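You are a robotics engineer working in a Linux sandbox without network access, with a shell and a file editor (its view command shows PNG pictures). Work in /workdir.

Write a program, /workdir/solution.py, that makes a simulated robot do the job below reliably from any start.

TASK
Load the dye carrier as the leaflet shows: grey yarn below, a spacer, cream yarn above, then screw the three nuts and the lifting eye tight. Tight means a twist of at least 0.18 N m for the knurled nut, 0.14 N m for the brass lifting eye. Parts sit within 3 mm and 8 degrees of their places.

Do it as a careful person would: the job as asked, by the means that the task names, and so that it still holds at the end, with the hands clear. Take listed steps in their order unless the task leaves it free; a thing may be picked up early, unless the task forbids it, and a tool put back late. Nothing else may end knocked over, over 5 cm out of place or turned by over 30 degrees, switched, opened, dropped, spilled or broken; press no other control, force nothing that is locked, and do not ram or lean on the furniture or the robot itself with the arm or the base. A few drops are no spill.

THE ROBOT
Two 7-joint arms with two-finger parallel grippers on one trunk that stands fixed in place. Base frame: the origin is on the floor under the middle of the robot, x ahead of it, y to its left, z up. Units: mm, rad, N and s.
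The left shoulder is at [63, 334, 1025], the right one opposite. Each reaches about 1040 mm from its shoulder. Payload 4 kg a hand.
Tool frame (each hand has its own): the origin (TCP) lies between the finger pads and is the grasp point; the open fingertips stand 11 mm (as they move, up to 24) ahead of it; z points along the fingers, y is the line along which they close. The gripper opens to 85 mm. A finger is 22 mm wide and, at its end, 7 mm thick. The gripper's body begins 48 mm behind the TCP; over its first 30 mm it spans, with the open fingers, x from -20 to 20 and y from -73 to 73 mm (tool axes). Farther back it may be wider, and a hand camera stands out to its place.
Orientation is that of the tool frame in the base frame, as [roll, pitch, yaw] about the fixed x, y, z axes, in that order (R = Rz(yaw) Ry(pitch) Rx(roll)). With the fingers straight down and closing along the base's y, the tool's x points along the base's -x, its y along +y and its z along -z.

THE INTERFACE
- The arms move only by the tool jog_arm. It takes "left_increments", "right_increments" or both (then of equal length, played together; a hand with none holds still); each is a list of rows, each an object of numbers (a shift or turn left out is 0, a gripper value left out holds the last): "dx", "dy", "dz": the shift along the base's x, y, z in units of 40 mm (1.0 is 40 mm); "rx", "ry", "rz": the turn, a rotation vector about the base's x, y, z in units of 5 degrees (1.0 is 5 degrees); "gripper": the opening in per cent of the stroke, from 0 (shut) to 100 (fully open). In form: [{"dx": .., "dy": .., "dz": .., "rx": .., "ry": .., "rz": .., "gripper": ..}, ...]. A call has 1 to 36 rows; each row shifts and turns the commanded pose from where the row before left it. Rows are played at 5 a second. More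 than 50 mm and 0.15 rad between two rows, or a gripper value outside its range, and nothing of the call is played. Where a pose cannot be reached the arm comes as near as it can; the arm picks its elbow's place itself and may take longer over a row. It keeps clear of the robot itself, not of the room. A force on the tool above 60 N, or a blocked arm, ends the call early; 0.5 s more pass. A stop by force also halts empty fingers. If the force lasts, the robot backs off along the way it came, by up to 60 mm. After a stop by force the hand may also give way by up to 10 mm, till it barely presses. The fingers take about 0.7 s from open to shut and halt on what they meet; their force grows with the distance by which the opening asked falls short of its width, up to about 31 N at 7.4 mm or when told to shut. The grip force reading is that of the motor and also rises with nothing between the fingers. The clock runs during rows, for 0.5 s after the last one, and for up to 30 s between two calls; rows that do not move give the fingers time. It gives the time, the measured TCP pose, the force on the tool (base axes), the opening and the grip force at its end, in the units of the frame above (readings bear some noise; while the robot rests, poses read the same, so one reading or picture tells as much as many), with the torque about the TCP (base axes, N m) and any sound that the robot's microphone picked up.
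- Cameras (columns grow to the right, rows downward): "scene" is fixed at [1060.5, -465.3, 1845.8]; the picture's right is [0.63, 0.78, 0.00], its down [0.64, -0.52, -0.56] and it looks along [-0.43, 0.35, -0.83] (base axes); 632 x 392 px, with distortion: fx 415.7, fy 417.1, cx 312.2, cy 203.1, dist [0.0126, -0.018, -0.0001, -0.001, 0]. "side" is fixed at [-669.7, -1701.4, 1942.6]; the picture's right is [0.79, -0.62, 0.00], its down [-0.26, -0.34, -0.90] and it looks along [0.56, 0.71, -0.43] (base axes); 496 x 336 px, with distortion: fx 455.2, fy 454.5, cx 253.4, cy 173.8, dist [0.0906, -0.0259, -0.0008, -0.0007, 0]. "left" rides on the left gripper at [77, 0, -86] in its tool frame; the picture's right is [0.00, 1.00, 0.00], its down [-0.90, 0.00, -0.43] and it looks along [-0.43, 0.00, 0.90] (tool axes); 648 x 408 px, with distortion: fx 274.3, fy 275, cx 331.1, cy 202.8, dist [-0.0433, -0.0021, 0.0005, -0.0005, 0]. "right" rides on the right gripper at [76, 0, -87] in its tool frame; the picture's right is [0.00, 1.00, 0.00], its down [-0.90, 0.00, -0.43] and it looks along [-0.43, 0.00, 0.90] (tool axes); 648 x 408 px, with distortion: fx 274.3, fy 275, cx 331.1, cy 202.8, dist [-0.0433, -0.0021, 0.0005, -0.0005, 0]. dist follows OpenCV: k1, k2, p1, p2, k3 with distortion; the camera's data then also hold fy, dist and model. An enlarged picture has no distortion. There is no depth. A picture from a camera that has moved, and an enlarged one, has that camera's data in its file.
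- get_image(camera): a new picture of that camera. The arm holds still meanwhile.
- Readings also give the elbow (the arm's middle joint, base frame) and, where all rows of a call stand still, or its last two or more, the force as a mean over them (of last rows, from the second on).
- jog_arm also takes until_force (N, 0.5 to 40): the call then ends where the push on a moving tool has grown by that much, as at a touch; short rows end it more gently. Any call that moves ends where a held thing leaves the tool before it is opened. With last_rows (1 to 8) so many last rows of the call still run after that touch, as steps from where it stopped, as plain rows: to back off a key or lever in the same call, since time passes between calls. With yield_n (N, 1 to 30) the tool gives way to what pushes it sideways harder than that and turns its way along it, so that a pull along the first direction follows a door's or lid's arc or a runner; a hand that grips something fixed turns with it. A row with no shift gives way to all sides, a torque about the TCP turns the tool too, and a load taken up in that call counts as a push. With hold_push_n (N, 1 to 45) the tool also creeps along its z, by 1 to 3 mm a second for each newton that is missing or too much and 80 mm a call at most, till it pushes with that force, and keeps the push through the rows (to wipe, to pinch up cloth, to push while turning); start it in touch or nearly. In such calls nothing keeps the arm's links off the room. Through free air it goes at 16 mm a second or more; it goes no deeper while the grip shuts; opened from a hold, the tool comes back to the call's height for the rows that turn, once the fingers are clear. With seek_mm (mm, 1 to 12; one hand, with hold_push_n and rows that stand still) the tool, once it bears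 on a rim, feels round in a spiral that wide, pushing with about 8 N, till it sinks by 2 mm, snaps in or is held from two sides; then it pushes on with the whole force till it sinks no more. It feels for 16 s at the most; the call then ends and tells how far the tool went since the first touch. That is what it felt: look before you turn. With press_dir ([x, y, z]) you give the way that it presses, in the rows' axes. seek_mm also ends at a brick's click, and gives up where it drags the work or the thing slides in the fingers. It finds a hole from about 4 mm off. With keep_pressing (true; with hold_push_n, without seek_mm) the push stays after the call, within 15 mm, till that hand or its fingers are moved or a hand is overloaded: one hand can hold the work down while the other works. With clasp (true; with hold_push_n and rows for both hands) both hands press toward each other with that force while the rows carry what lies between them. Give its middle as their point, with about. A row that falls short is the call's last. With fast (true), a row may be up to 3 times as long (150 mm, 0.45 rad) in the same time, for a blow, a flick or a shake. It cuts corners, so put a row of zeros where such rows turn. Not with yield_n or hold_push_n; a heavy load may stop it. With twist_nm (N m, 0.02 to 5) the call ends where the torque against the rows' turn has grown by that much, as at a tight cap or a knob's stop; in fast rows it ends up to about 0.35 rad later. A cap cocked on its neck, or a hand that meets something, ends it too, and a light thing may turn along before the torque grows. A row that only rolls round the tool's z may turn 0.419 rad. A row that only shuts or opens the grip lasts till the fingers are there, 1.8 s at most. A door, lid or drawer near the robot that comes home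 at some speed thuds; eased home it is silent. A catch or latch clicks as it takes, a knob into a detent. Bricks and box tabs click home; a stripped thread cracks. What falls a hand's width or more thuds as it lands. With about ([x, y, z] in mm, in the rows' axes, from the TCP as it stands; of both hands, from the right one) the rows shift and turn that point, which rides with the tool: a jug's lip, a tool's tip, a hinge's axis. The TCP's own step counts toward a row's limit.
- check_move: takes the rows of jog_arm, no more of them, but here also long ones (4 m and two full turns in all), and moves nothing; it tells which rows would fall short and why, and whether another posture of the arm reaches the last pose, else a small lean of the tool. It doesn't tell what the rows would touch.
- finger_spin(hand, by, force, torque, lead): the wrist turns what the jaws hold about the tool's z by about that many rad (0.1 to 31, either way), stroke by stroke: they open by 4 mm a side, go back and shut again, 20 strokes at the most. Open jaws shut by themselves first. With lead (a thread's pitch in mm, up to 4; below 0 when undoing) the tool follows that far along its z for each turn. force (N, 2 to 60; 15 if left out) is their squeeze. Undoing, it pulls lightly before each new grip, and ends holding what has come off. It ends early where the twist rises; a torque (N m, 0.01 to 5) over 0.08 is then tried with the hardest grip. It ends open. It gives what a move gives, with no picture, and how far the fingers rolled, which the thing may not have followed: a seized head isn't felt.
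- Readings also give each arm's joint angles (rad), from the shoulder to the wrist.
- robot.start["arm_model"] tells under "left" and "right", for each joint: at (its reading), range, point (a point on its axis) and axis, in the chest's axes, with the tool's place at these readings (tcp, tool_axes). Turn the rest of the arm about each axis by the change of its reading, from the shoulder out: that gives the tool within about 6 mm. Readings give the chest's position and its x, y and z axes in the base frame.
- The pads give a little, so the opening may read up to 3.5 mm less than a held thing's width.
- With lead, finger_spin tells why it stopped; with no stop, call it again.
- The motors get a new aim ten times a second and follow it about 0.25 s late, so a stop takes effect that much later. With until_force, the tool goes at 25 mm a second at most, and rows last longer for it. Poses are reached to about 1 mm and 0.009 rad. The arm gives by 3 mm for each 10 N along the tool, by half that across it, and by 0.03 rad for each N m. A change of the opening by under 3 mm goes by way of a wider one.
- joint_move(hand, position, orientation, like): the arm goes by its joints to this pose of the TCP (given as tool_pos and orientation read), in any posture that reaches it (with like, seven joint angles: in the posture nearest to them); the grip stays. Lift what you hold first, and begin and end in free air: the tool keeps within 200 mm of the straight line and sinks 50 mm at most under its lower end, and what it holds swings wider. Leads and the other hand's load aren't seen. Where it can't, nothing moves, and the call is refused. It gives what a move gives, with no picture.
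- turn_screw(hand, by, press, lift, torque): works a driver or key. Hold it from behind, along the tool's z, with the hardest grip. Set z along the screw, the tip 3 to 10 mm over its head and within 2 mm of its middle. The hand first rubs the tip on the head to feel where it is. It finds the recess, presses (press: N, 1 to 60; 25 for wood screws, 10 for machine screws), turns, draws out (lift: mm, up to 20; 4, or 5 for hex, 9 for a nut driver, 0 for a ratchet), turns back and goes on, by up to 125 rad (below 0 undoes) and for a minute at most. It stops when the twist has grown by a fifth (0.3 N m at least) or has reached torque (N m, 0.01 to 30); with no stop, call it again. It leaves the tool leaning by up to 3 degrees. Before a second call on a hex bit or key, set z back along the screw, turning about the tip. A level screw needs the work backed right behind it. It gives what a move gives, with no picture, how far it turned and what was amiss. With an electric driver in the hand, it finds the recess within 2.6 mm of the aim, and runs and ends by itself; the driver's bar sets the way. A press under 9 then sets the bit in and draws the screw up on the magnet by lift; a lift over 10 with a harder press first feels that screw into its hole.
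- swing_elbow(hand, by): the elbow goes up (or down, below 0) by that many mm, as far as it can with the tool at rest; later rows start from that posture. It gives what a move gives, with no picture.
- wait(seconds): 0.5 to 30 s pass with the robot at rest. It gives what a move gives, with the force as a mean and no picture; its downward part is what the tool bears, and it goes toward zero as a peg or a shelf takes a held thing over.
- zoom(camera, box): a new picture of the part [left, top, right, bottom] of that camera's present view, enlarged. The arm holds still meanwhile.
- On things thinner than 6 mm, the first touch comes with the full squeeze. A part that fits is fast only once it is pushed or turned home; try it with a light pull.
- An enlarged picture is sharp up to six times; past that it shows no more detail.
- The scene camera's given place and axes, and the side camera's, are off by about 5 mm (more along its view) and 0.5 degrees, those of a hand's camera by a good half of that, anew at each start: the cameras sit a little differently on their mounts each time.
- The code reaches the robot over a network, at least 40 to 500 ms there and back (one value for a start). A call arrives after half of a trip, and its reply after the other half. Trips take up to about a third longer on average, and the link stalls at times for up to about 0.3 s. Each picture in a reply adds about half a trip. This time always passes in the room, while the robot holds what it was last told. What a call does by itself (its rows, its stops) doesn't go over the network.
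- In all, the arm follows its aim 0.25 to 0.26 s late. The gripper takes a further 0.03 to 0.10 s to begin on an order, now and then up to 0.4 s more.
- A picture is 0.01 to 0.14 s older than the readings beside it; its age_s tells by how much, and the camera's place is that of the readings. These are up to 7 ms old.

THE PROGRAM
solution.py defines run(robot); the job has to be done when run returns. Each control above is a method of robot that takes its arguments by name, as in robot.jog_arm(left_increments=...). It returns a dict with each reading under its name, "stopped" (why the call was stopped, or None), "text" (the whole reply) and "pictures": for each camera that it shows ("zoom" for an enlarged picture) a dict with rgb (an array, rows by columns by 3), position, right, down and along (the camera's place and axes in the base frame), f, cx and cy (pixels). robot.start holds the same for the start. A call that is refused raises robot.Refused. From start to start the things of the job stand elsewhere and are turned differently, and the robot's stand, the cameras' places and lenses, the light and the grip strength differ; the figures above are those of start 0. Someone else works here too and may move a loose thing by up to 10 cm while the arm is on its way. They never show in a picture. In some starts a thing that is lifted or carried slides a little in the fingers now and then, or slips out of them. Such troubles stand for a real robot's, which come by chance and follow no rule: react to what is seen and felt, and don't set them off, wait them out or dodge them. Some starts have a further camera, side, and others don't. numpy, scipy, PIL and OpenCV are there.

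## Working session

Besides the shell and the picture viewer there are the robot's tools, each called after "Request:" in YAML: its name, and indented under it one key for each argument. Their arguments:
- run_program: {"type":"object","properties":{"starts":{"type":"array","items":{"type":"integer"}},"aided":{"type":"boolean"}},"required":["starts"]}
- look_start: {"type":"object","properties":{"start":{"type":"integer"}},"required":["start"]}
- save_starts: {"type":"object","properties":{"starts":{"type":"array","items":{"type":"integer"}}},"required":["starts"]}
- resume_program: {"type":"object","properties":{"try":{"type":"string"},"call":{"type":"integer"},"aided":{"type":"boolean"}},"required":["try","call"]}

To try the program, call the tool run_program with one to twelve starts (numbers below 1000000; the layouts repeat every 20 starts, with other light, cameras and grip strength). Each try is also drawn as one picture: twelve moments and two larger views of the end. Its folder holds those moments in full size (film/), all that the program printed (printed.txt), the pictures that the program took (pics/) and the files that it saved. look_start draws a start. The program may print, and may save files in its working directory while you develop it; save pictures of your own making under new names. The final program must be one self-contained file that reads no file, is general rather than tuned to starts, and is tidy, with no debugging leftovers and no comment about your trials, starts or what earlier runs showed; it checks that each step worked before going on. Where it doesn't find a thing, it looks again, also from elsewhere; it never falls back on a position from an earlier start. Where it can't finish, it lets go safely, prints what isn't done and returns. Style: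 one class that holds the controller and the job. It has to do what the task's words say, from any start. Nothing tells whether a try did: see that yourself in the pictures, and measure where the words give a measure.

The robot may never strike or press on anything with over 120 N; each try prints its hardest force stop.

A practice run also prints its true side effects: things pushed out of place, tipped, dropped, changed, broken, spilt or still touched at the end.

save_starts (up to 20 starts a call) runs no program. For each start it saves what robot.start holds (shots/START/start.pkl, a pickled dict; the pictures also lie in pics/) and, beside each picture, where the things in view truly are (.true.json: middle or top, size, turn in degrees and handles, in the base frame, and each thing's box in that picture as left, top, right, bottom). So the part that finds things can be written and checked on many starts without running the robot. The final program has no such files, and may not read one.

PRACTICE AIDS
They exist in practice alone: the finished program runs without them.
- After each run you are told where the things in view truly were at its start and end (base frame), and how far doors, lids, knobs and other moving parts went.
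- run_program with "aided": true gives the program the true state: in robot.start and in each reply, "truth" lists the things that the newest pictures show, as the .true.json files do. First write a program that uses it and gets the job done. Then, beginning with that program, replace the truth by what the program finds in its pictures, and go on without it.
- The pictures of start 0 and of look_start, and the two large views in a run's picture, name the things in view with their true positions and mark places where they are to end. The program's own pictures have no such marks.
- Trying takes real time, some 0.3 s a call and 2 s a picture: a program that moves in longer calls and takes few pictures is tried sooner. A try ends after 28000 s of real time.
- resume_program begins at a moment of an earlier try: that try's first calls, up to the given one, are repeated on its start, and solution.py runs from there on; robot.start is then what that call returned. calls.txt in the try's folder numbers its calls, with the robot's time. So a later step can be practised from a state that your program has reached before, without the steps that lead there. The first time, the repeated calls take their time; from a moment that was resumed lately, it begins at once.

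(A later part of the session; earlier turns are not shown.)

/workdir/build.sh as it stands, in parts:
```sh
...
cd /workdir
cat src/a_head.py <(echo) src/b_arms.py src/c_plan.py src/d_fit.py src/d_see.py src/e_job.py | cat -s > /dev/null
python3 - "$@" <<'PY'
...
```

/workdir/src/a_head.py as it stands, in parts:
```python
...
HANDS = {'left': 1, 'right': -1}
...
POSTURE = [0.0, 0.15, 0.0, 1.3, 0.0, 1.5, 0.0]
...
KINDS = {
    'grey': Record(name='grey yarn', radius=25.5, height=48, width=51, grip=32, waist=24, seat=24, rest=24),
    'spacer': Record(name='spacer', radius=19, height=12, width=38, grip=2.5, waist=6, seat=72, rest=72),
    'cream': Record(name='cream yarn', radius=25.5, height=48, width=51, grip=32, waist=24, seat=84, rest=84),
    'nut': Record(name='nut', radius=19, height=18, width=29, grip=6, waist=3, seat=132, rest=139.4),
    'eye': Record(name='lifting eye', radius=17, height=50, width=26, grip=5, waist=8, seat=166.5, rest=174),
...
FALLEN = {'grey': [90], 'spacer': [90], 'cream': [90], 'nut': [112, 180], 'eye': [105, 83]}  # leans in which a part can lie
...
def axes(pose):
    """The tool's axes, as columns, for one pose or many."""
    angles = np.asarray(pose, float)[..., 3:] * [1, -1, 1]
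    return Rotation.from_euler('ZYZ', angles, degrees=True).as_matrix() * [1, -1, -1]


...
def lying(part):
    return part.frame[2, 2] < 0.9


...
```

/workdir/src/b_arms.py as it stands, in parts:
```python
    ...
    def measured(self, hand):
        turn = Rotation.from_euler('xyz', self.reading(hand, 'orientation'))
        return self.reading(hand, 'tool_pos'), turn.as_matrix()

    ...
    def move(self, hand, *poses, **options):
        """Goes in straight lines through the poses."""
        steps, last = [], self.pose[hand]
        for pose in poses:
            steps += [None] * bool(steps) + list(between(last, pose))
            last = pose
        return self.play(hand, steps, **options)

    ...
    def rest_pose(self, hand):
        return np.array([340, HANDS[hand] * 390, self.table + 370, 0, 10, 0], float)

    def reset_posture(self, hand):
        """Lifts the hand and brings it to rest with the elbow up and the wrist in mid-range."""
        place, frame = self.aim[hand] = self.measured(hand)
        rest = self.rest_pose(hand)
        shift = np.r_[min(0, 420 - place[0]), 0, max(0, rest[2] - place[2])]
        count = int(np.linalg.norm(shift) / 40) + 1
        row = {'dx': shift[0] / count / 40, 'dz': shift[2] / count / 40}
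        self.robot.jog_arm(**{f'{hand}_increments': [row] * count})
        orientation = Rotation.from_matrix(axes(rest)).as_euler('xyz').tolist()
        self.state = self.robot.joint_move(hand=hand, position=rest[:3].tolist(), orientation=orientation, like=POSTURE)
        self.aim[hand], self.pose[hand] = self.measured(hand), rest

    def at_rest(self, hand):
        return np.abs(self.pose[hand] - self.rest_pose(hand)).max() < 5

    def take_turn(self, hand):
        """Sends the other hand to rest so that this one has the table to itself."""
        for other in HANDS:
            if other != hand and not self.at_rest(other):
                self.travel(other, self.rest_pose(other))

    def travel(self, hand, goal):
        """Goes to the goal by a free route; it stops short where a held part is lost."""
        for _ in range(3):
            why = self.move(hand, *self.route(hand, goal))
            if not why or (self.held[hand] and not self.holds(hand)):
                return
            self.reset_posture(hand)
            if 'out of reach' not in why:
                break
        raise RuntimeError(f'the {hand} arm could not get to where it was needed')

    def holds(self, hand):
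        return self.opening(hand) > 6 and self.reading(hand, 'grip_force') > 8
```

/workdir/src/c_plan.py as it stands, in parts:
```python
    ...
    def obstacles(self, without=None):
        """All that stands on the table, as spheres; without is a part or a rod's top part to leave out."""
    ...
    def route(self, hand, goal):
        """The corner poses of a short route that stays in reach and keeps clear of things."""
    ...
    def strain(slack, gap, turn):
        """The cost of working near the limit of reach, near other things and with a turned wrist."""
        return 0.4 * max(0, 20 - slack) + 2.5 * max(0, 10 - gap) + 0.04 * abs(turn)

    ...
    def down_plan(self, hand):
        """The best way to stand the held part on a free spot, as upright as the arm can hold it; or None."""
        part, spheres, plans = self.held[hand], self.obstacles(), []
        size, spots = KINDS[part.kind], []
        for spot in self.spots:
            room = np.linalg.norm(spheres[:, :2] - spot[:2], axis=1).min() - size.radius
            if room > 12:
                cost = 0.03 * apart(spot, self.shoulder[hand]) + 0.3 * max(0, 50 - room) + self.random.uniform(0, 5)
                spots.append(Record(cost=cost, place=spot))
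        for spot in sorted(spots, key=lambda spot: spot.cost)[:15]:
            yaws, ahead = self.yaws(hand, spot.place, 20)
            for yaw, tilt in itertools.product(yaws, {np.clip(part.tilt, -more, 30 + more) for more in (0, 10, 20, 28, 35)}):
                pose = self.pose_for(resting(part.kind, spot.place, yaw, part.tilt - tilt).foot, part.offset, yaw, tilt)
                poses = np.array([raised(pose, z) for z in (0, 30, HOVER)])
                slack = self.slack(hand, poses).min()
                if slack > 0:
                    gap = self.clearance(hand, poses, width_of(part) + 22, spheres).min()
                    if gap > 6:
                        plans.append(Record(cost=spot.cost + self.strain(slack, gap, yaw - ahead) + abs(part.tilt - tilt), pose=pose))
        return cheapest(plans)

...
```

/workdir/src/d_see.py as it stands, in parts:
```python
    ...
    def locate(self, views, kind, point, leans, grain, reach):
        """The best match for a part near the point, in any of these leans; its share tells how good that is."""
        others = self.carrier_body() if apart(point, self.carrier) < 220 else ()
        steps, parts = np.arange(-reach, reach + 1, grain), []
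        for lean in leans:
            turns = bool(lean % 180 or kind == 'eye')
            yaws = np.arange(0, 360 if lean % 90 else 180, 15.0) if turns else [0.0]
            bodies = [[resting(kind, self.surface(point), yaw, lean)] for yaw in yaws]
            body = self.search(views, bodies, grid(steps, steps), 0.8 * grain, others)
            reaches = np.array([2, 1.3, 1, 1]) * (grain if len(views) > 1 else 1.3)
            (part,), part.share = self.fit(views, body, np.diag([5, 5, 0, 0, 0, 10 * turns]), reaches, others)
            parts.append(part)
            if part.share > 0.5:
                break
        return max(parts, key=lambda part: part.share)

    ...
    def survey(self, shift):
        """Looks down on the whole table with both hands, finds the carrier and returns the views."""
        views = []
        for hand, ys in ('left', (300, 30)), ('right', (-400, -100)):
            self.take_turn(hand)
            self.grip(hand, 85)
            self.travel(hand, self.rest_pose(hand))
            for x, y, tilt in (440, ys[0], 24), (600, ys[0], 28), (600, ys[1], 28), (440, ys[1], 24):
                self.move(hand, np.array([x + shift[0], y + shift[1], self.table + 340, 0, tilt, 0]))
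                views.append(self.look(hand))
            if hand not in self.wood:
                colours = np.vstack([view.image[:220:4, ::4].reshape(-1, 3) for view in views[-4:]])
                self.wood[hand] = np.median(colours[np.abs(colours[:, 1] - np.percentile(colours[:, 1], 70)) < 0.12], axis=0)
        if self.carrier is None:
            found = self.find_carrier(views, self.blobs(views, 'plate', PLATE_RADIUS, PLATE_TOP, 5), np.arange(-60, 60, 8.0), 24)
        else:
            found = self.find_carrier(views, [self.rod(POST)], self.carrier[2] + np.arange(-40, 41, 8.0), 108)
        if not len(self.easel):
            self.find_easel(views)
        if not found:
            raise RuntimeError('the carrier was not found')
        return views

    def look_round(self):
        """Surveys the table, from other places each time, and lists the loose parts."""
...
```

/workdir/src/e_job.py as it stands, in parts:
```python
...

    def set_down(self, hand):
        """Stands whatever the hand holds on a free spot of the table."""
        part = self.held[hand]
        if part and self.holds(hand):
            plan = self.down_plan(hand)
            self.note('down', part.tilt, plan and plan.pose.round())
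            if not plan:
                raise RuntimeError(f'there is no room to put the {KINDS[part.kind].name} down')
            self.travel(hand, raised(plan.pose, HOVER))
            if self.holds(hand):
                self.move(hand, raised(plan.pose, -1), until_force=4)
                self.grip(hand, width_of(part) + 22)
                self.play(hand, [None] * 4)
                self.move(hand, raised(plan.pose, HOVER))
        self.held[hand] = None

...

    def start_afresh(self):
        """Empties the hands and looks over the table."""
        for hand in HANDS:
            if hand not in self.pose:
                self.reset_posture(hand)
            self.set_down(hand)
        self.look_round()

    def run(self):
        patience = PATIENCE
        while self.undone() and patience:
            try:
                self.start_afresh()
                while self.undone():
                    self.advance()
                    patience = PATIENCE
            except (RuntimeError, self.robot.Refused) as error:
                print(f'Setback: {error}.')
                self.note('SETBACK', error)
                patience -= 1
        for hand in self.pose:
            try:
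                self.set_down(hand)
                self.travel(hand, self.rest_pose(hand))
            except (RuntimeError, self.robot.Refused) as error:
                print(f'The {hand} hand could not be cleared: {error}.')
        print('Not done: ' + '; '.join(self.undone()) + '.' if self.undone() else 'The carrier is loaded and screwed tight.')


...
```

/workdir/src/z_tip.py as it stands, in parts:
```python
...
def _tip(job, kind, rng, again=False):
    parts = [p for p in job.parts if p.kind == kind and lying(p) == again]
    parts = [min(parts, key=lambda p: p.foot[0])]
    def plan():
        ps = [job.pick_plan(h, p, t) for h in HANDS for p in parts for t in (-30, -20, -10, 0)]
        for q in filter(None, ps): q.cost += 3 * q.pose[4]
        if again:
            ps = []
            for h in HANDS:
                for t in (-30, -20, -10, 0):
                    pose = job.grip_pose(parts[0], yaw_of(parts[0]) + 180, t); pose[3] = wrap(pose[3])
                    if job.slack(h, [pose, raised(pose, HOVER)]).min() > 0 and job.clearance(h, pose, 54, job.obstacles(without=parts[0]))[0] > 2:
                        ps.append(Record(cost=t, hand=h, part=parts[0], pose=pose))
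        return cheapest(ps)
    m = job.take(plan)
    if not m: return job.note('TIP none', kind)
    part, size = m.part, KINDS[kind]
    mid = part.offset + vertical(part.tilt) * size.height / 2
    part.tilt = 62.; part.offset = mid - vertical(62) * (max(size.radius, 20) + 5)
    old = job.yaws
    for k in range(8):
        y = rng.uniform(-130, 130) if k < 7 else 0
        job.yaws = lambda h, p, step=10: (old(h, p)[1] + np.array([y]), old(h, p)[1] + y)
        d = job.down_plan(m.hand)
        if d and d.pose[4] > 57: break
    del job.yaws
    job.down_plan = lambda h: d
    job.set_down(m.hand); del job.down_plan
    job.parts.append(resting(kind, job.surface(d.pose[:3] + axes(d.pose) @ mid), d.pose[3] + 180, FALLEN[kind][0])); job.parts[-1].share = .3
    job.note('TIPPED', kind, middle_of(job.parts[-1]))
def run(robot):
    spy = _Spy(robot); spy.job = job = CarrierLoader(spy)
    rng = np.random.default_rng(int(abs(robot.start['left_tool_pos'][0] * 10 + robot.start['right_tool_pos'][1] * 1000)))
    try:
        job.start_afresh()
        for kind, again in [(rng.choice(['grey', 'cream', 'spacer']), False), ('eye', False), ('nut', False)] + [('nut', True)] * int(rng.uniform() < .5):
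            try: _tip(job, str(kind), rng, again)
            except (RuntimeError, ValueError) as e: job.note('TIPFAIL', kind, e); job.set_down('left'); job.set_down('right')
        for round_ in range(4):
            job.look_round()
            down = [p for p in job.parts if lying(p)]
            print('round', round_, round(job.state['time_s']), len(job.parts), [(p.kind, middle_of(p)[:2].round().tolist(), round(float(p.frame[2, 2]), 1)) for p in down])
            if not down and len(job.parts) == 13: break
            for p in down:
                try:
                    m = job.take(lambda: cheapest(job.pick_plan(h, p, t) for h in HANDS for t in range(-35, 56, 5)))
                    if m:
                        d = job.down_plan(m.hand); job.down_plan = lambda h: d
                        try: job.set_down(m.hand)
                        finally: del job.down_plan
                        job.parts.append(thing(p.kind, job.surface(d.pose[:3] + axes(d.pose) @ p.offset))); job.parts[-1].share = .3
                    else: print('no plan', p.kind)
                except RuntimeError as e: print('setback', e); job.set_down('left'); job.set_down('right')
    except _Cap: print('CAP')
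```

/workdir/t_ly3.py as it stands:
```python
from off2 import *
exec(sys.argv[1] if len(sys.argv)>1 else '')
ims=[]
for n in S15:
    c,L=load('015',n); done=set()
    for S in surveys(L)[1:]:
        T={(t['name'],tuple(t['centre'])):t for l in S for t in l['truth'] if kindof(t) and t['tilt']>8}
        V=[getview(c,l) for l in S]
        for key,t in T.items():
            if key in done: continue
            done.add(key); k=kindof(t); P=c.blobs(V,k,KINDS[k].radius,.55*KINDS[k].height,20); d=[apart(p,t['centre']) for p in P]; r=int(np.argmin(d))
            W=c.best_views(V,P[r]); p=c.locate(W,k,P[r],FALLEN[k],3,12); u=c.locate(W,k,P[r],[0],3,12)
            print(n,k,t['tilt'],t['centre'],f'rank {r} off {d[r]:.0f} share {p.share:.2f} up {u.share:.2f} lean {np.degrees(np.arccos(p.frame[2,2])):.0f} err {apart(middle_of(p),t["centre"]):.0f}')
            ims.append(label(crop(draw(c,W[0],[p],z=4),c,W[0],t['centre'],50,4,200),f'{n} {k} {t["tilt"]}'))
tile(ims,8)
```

```bash
cd /workdir; grep -h -B4 -A3 "no way" runs/015_*/log.txt | cut -c1-260 | head -60; grep -h "STOP" runs/015_*/log.txt | cut -d' ' -f2- | cut -c1-200 | sed 's/[0-9]\+/N/g' | sort | uniq -c | sort -rn | head -20
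```

```text
     15 STOP jog_arm out of reach, approached as far as the arm can: row N (row N: joint N at its end (N is at the shoulder); short by N.N mm and N.N rad)
      5 STOP jog_arm out of reach, approached as far as the arm can: row N (row N: joint N, N at its end (N is at the shoulder); short by N.N mm and N.N rad)
      2 STOP jog_arm stopped in row N (right hand): the held thing left the tool; the commanded pose is now the measured one
      1 STOP jog_arm out of reach, approached as far as the arm can: row N (row N: the arm would meet the robot's body; short by N.N mm and N.N rad)
```

```bash
cd /workdir; grep -l -i "no way" runs/015_*/*.txt; grep -h -i "no way" runs/015_*/*.txt | cut -c1-400; grep "STOP" runs/015_*/log.txt | cut -c6-250 | sed 's/jog_arm out of reach, approached as far as the arm can//'; ls runs/015_start4
```

```text
runs/015_start13/printed.txt
Refused: it found no way there; nothing moved
015_start10/log.txt:203.2 STOP : row 17 (row 17: joint 1, 6 at its end (1 is at the shoulder); short by 21.0 mm and 0.122 rad)
015_start10/log.txt:207.6 STOP : row 2 (row 2: joint 1, 6 at its end (1 is at the shoulder); short by 39.0 mm and 0.0 rad)
015_start10/log.txt:324.8 STOP : row 5 (row 5: joint 1 at its end (1 is at the shoulder); short by 19.0 mm and 0.0 rad)
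015_start10/log.txt:328.0 STOP : row 1 (row 1: joint 1 at its end (1 is at the shoulder); short by 34.0 mm and 0.017 rad)
015_start13/log.txt:506.6 STOP : row 6 (row 6: joint 1 at its end (1 is at the shoulder); short by 27.0 mm and 0.0 rad)
015_start13/log.txt:509.4 STOP : row 2 (row 2: joint 1 at its end (1 is at the shoulder); short by 24.0 mm and 0.017 rad)
015_start13/log.txt:544.5 STOP : row 23 (row 23: joint 1, 6 at its end (1 is at the shoulder); short by 4.0 mm and 0.087 rad)
015_start15/log.txt:282.9 STOP : row 6 (row 6: joint 1 at its end (1 is at the shoulder); short by 11.0 mm and 0.0 rad)
015_start15/log.txt:285.5 STOP : row 4 (row 4: joint 1 at its end (1 is at the shoulder); short by 34.0 mm and 0.017 rad)
015_start15/log.txt:465.6 STOP : row 7 (row 7: joint 1 at its end (1 is at the shoulder); short by 22.0 mm and 0.0 rad)
015_start15/log.txt:501.9 STOP : row 16 (row 16: the arm would meet the robot's body; short by 6.0 mm and 0.052 rad)
015_start17/log.txt:162.0 STOP jog_arm stopped in row 2 (right hand): the held thing left the tool; the commanded pose is now the measured one
015_start17/log.txt:164.4 STOP jog_arm stopped in row 1 (right hand): the held thing left the tool; the commanded pose is now the measured one
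015_start17/log.txt:165.3 STOP : row 4 (row 4: joint 6 at its end (1 is at the shoulder); short by 18.0 mm and 0.0 rad)
015_start4/log.txt:169.6 STOP : row 5 (row 5: joint 1 at its end (1 is at the shoulder); short by 9.0 mm and 0.0 rad)
015_start4/log.txt:172.0 STOP : row 1 (row 1: joint 1 at its end (1 is at the shoulder); short by 24.0 mm and 0.017 rad)
015_start4/log.txt:228.4 STOP : row 7 (row 7: joint 1 at its end (1 is at the shoulder); short by 8.0 mm and 0.0 rad)
015_start6/log.txt:316.2 STOP : row 5 (row 5: joint 1 at its end (1 is at the shoulder); short by 20.0 mm and 0.0 rad)
015_start6/log.txt:319.3 STOP : row 1 (row 1: joint 1 at its end (1 is at the shoulder); short by 26.0 mm and 0.017 rad)
015_start8/log.txt:351.6 STOP : row 8 (row 8: joint 1 at its end (1 is at the shoulder); short by 23.0 mm and 0.0 rad)
015_start9/log.txt:260.8 STOP : row 7 (row 7: joint 1 at its end (1 is at the shoulder); short by 19.0 mm and 0.0 rad)
015_start9/log.txt:340.4 STOP : row 13 (row 13: joint 1, 6 at its end (1 is at the shoulder); short by 11.0 mm and 0.035 rad)
015_start9/log.txt:343.8 STOP : row 3 (row 3: joint 1, 6 at its end (1 is at the shoulder); short by 30.0 mm and 0.017 rad)
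calls.txt
film
film.png
log.txt
pics
pics.jsonl
printed.txt
solution.py
```

```bash
cd /workdir; python3 - <<'E'
def sub(f,a,b):
    s=open(f).read(); assert s.count(a)==1,(f,a,s.count(a)); open(f,'w').write(s.replace(a,b))
f='src/d_see.py'
sub(f,"return max(parts, key=lambda part: part.share)","return max(parts, key=lambda part: part.share - 0.06 * lying(part))")
sub(f,"""            self.travel(hand, self.rest_pose(hand))
            for x, y""","""            self.go_to_rest(hand)
            for x, y""")
sub(f,"self.move(hand, np.array([x + shift[0]","self.travel(hand, np.array([x + shift[0]")
f='src/c_plan.py'
sub(f,"range(-35, 56, 5)","range(-25, 51, 5)")
sub(f,'''        """The best way to stand the held part on a free spot, as upright as the arm can hold it; or None."""
        part, spheres, plans = self.held[hand], self.obstacles(), []
        size, spots = KINDS[part.kind], []
''','''        """The best way to stand the held part on a free spot, as upright as the arm can hold it; or None.

        A part that is too far over to be stood up at once is laid on its side.
        """
        part, spheres, plans = self.held[hand], self.obstacles(), []
        size, spots = KINDS[part.kind], []
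        wanted = part.tilt - np.sign(part.tilt) * FALLEN[part.kind][0] * (abs(part.tilt - 20) > 107)
        tilts = {np.clip(wanted, -min(more, 25), 30 + more) for more in (0, 10, 20, 27, 32)}
''')
sub(f,"itertools.product(yaws, {np.clip(part.tilt, -more, 30 + more) for more in (0, 10, 20, 28, 35)})","itertools.product(yaws, tilts)")
sub(f,"""                        plans.append(Record(cost=spot.cost + self.strain(slack, gap, yaw - ahead) + abs(part.tilt - tilt), pose=pose))
""","""                        cost = self.strain(slack, gap, (yaw - ahead) * (1 + abs(tilt) / 15)) + abs(wanted - tilt)
                        plans.append(Record(cost=spot.cost + cost, pose=pose))
""")
f='src/b_arms.py'
s=open(f).read()
a=s.index("    def reset_posture"); b=s.index("    def holds")
s=s[:a]+'''    def reset_posture(self, hand):
        """Lifts the hand and brings it to rest with the elbow up and the wrist in mid-range."""
        rest = self.rest_pose(hand)
        self.pose.pop(hand, None)
        for height, reach in (self.table + 240, np.inf), (rest[2], 420):
            place = self.measured(hand)[0]
            shift = np.r_[min(0, reach - place[0]), 0, max(0, height - place[2])] / 40
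            count = int(np.linalg.norm(shift)) + 1
            if np.linalg.norm(shift) > 0.1:
                self.state = self.robot.jog_arm(**{f'{hand}_increments': [{'dx': shift[0] / count, 'dz': shift[2] / count}] * count})
        for pose in rest, rest + [100, 0, 60, 0, 0, 0], rest + [60, -120 * HANDS[hand], 100, 0, 20, 0]:
            orientation = Rotation.from_matrix(axes(pose)).as_euler('xyz').tolist()
            try:
                self.state = self.robot.joint_move(hand=hand, position=pose[:3].tolist(), orientation=orientation, like=POSTURE)
            except self.robot.Refused:
                self.state = self.robot.swing_elbow(hand=hand, by=150)
                continue
            self.aim[hand], self.pose[hand] = self.measured(hand), pose
            return
        raise RuntimeError(f'the {hand} arm found no way to its rest')

    def at_rest(self, hand):
        return np.abs(self.pose[hand] - self.rest_pose(hand)).max() < 5

    def go_to_rest(self, hand):
        if not self.at_rest(hand):
            self.travel(hand, self.rest_pose(hand))
            self.reset_posture(hand)

    def take_turn(self, hand):
        """Sends the other hand to rest so that this one has the table to itself."""
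        for other in HANDS:
            if other != hand:
                self.go_to_rest(other)

    def travel(self, hand, goal):
        """Goes to the goal by a free route; it stops short where a held part is lost."""
        for _ in range(4):
            why = self.move(hand, *self.route(hand, goal))
            if not why or (self.held[hand] and not self.holds(hand)):
                return
            if 'left the tool' not in why:
                self.reset_posture(hand)
                if 'out of reach' not in why:
                    break
        raise RuntimeError(f'the {hand} arm could not get to where it was needed')

'''+s[b:]
open(f,'w').write(s)
f='src/e_job.py'
sub(f,"""        for hand in self.pose:
            try:
                self.set_down(hand)
                self.travel(hand, self.rest_pose(hand))
""","""        for hand in HANDS:
            try:
                self.empty(hand)
                self.go_to_rest(hand)
""")
sub(f,'''    def start_afresh(self):
        """Empties the hands and looks over the table."""
        for hand in HANDS:
            if hand not in self.pose:
                self.reset_posture(hand)
            self.set_down(hand)
        self.look_round()

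''','')
sub(f,"""                self.start_afresh()
""","""                for hand in HANDS:
                    self.empty(hand)
                self.look_round()
""")
sub(f,'''    def set_down(self, hand):
        """Stands whatever the hand holds on a free spot of the table."""
        part = self.held[hand]
''','''    def empty(self, hand):
        """Stands whatever the hand holds on a free spot of the table."""
        if hand not in self.pose:
            self.reset_posture(hand)
        part = self.held[hand]
''')
s=open('src/z_tip.py').read().replace('set_down','empty').replace("job.start_afresh()","job.empty('left'); job.empty('right'); job.look_round()").replace('range(-35, 56, 5)','range(-25, 51, 5)')
open('src/z_tip.py','w').write(s)
E
grep -n "set_down\|start_afresh" src/[a-e]*.py plantest.py; ./build.sh dev; time python3 t_ly3.py | head -70; cat t_parts.py | head -30
```

```text
1366 lines
4 grey 90 [542.0, 121.0, 876.0] rank 2 off 9 share 0.26 up 0.18 lean 90 err 2
4 eye 105 [518.0, -260.0, 860.0] rank 0 off 16 share 0.50 up 0.37 lean 105 err 1
6 grey 90 [502.0, -111.0, 876.0] rank 2 off 8 share 0.40 up 0.26 lean 90 err 2
6 nut 180 [458.0, 4.0, 859.0] rank 3 off 6 share 0.69 up 0.27 lean 180 err 2
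6 eye 83 [727.0, -147.0, 866.0] rank 0 off 12 share 0.53 up 0.36 lean 83 err 3
8 spacer 90 [424.0, -122.0, 869.0] rank 2 off 3 share 0.50 up 0.27 lean 90 err 2
8 nut 180 [728.0, -102.0, 859.0] rank 2 off 3 share 0.57 up 0.29 lean 180 err 2
8 eye 79 [686.0, -340.0, 883.0] rank 0 off 12 share 0.32 up 0.37 lean 83 err 6
8 nut 180 [464.0, 5.0, 859.0] rank 2 off 4 share 0.59 up 0.26 lean 180 err 2
8 nut 180 [455.0, -127.0, 859.0] rank 6 off 1 share 0.64 up 0.30 lean 180 err 1
9 spacer 90 [485.0, -51.0, 869.0] rank 3 off 3 share 0.43 up 0.22 lean 90 err 1
9 nut 180 [503.0, -333.0, 859.0] rank 3 off 1 share 0.51 up 0.26 lean 180 err 1
9 eye 83 [501.0, -198.0, 866.0] rank 0 off 14 share 0.47 up 0.33 lean 83 err 1
9 nut 180 [578.0, -495.0, 859.0] rank 3 off 1 share 0.53 up 0.28 lean 180 err 1
9 nut 180 [580.0, -490.0, 859.0] rank 3 off 3 share 0.53 up 0.31 lean 180 err 1
10 grey 90 [475.0, -27.0, 875.0] rank 0 off 1 share 0.39 up 0.29 lean 90 err 0
10 nut 112 [662.0, -439.0, 865.0] rank 2 off 6 share 0.40 up 0.27 lean 112 err 1
10 eye 83 [513.0, 134.0, 866.0] rank 0 off 16 share 0.44 up 0.31 lean 83 err 2
13 grey 90 [468.0, -48.0, 876.0] rank 2 off 2 share 0.44 up 0.27 lean 90 err 1
13 nut 180 [474.0, 125.0, 859.0] rank 3 off 3 share 0.63 up 0.26 lean 180 err 2
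13 eye 105 [608.0, 340.0, 860.0] rank 0 off 2 share 0.50 up 0.38 lean 105 err 1
13 nut 180 [542.0, -181.0, 859.0] rank 3 off 3 share 0.62 up 0.25 lean 180 err 2
13 nut 180 [547.0, -179.0, 859.0] rank 3 off 3 share 0.66 up 0.26 lean 180 err 2
13 nut 180 [539.0, -181.0, 859.0] rank 3 off 4 share 0.60 up 0.26 lean 180 err 2
15 cream 90 [654.0, -147.0, 876.0] rank 1 off 8 share 0.33 up 0.18 lean 90 err 2
15 nut 180 [540.0, -374.0, 859.0] rank 6 off 3 share 0.53 up 0.25 lean 180 err 2
15 eye 105 [404.0, -20.0, 860.0] rank 0 off 10 share 0.43 up 0.30 lean 105 err 0
15 eye 105 [544.0, -441.0, 860.0] rank 0 off 21 share 0.39 up 0.31 lean 105 err 4
15 nut 180 [502.0, 160.0, 859.0] rank 0 off 0 share 0.48 up 0.26 lean 180 err 2
15 nut 180 [453.0, -226.0, 859.0] rank 0 off 2 share 0.55 up 0.28 lean 180 err 2
from off import *
exec(sys.argv[1] if len(sys.argv)>1 else '')
R={k:([],[]) for k in KINDS}; TT=[]
for n in ds.STARTS:
    L=ds.run(n); c=ready(n); V=[getview(c,l) for l in L[:8]]
    T=list({t['name']+str(t['centre']):t for l in L[:8] for t in l['truth']}.values())
    c.carrier=[truecar(l) for l in L[:8] if truecar(l) is not None][0]; t0=time.time()
    for k,size in KINDS.items():
        tr=np.array([t['centre'][:2] for t in T if kindof(t)==k]); hit=set()
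        for rank,p in enumerate(c.blobs(V,k,size.radius,size.height*.6,12)):
            part,s=c.locate(V,k,p,[0],3,4); d=np.linalg.norm(tr-part.foot[:2],axis=1)
            if d.min()<8: R[k][0].append((s,d.min(),rank,np.linalg.norm(p[:2]-part.foot[:2]))); hit.add(d.argmin())
            else:
                oth=[kindof(t) for t in T if kindof(t) and np.linalg.norm(t['centre'][:2]-part.foot[:2])<35]
                R[k][1].append((round(s,2),n,rank,oth,(part.foot[:2]-c.carrier[:2]).round().tolist()))
        if len(hit)<len(tr): print('MISS',n,k,tr,hit)
    TT.append(time.time()-t0)
for k,(a,b) in R.items():
    a=np.array(a); print(k,'true share',np.percentile(a[:,0],[0,10,50]),'err %.1f rank %d blob off %.0f'%tuple(a[:,1:].max(0)),'nfalse',len(b)); print('   ',str(sorted(b,reverse=True)[:6]).replace('np.float64',''))
print(np.mean(TT))
cv2.imwrite('/tmp/a.png',draw(c,V[0],c.carrier_body()))
real	0m31.358s
user	0m31.287s
sys	0m0.182s
```

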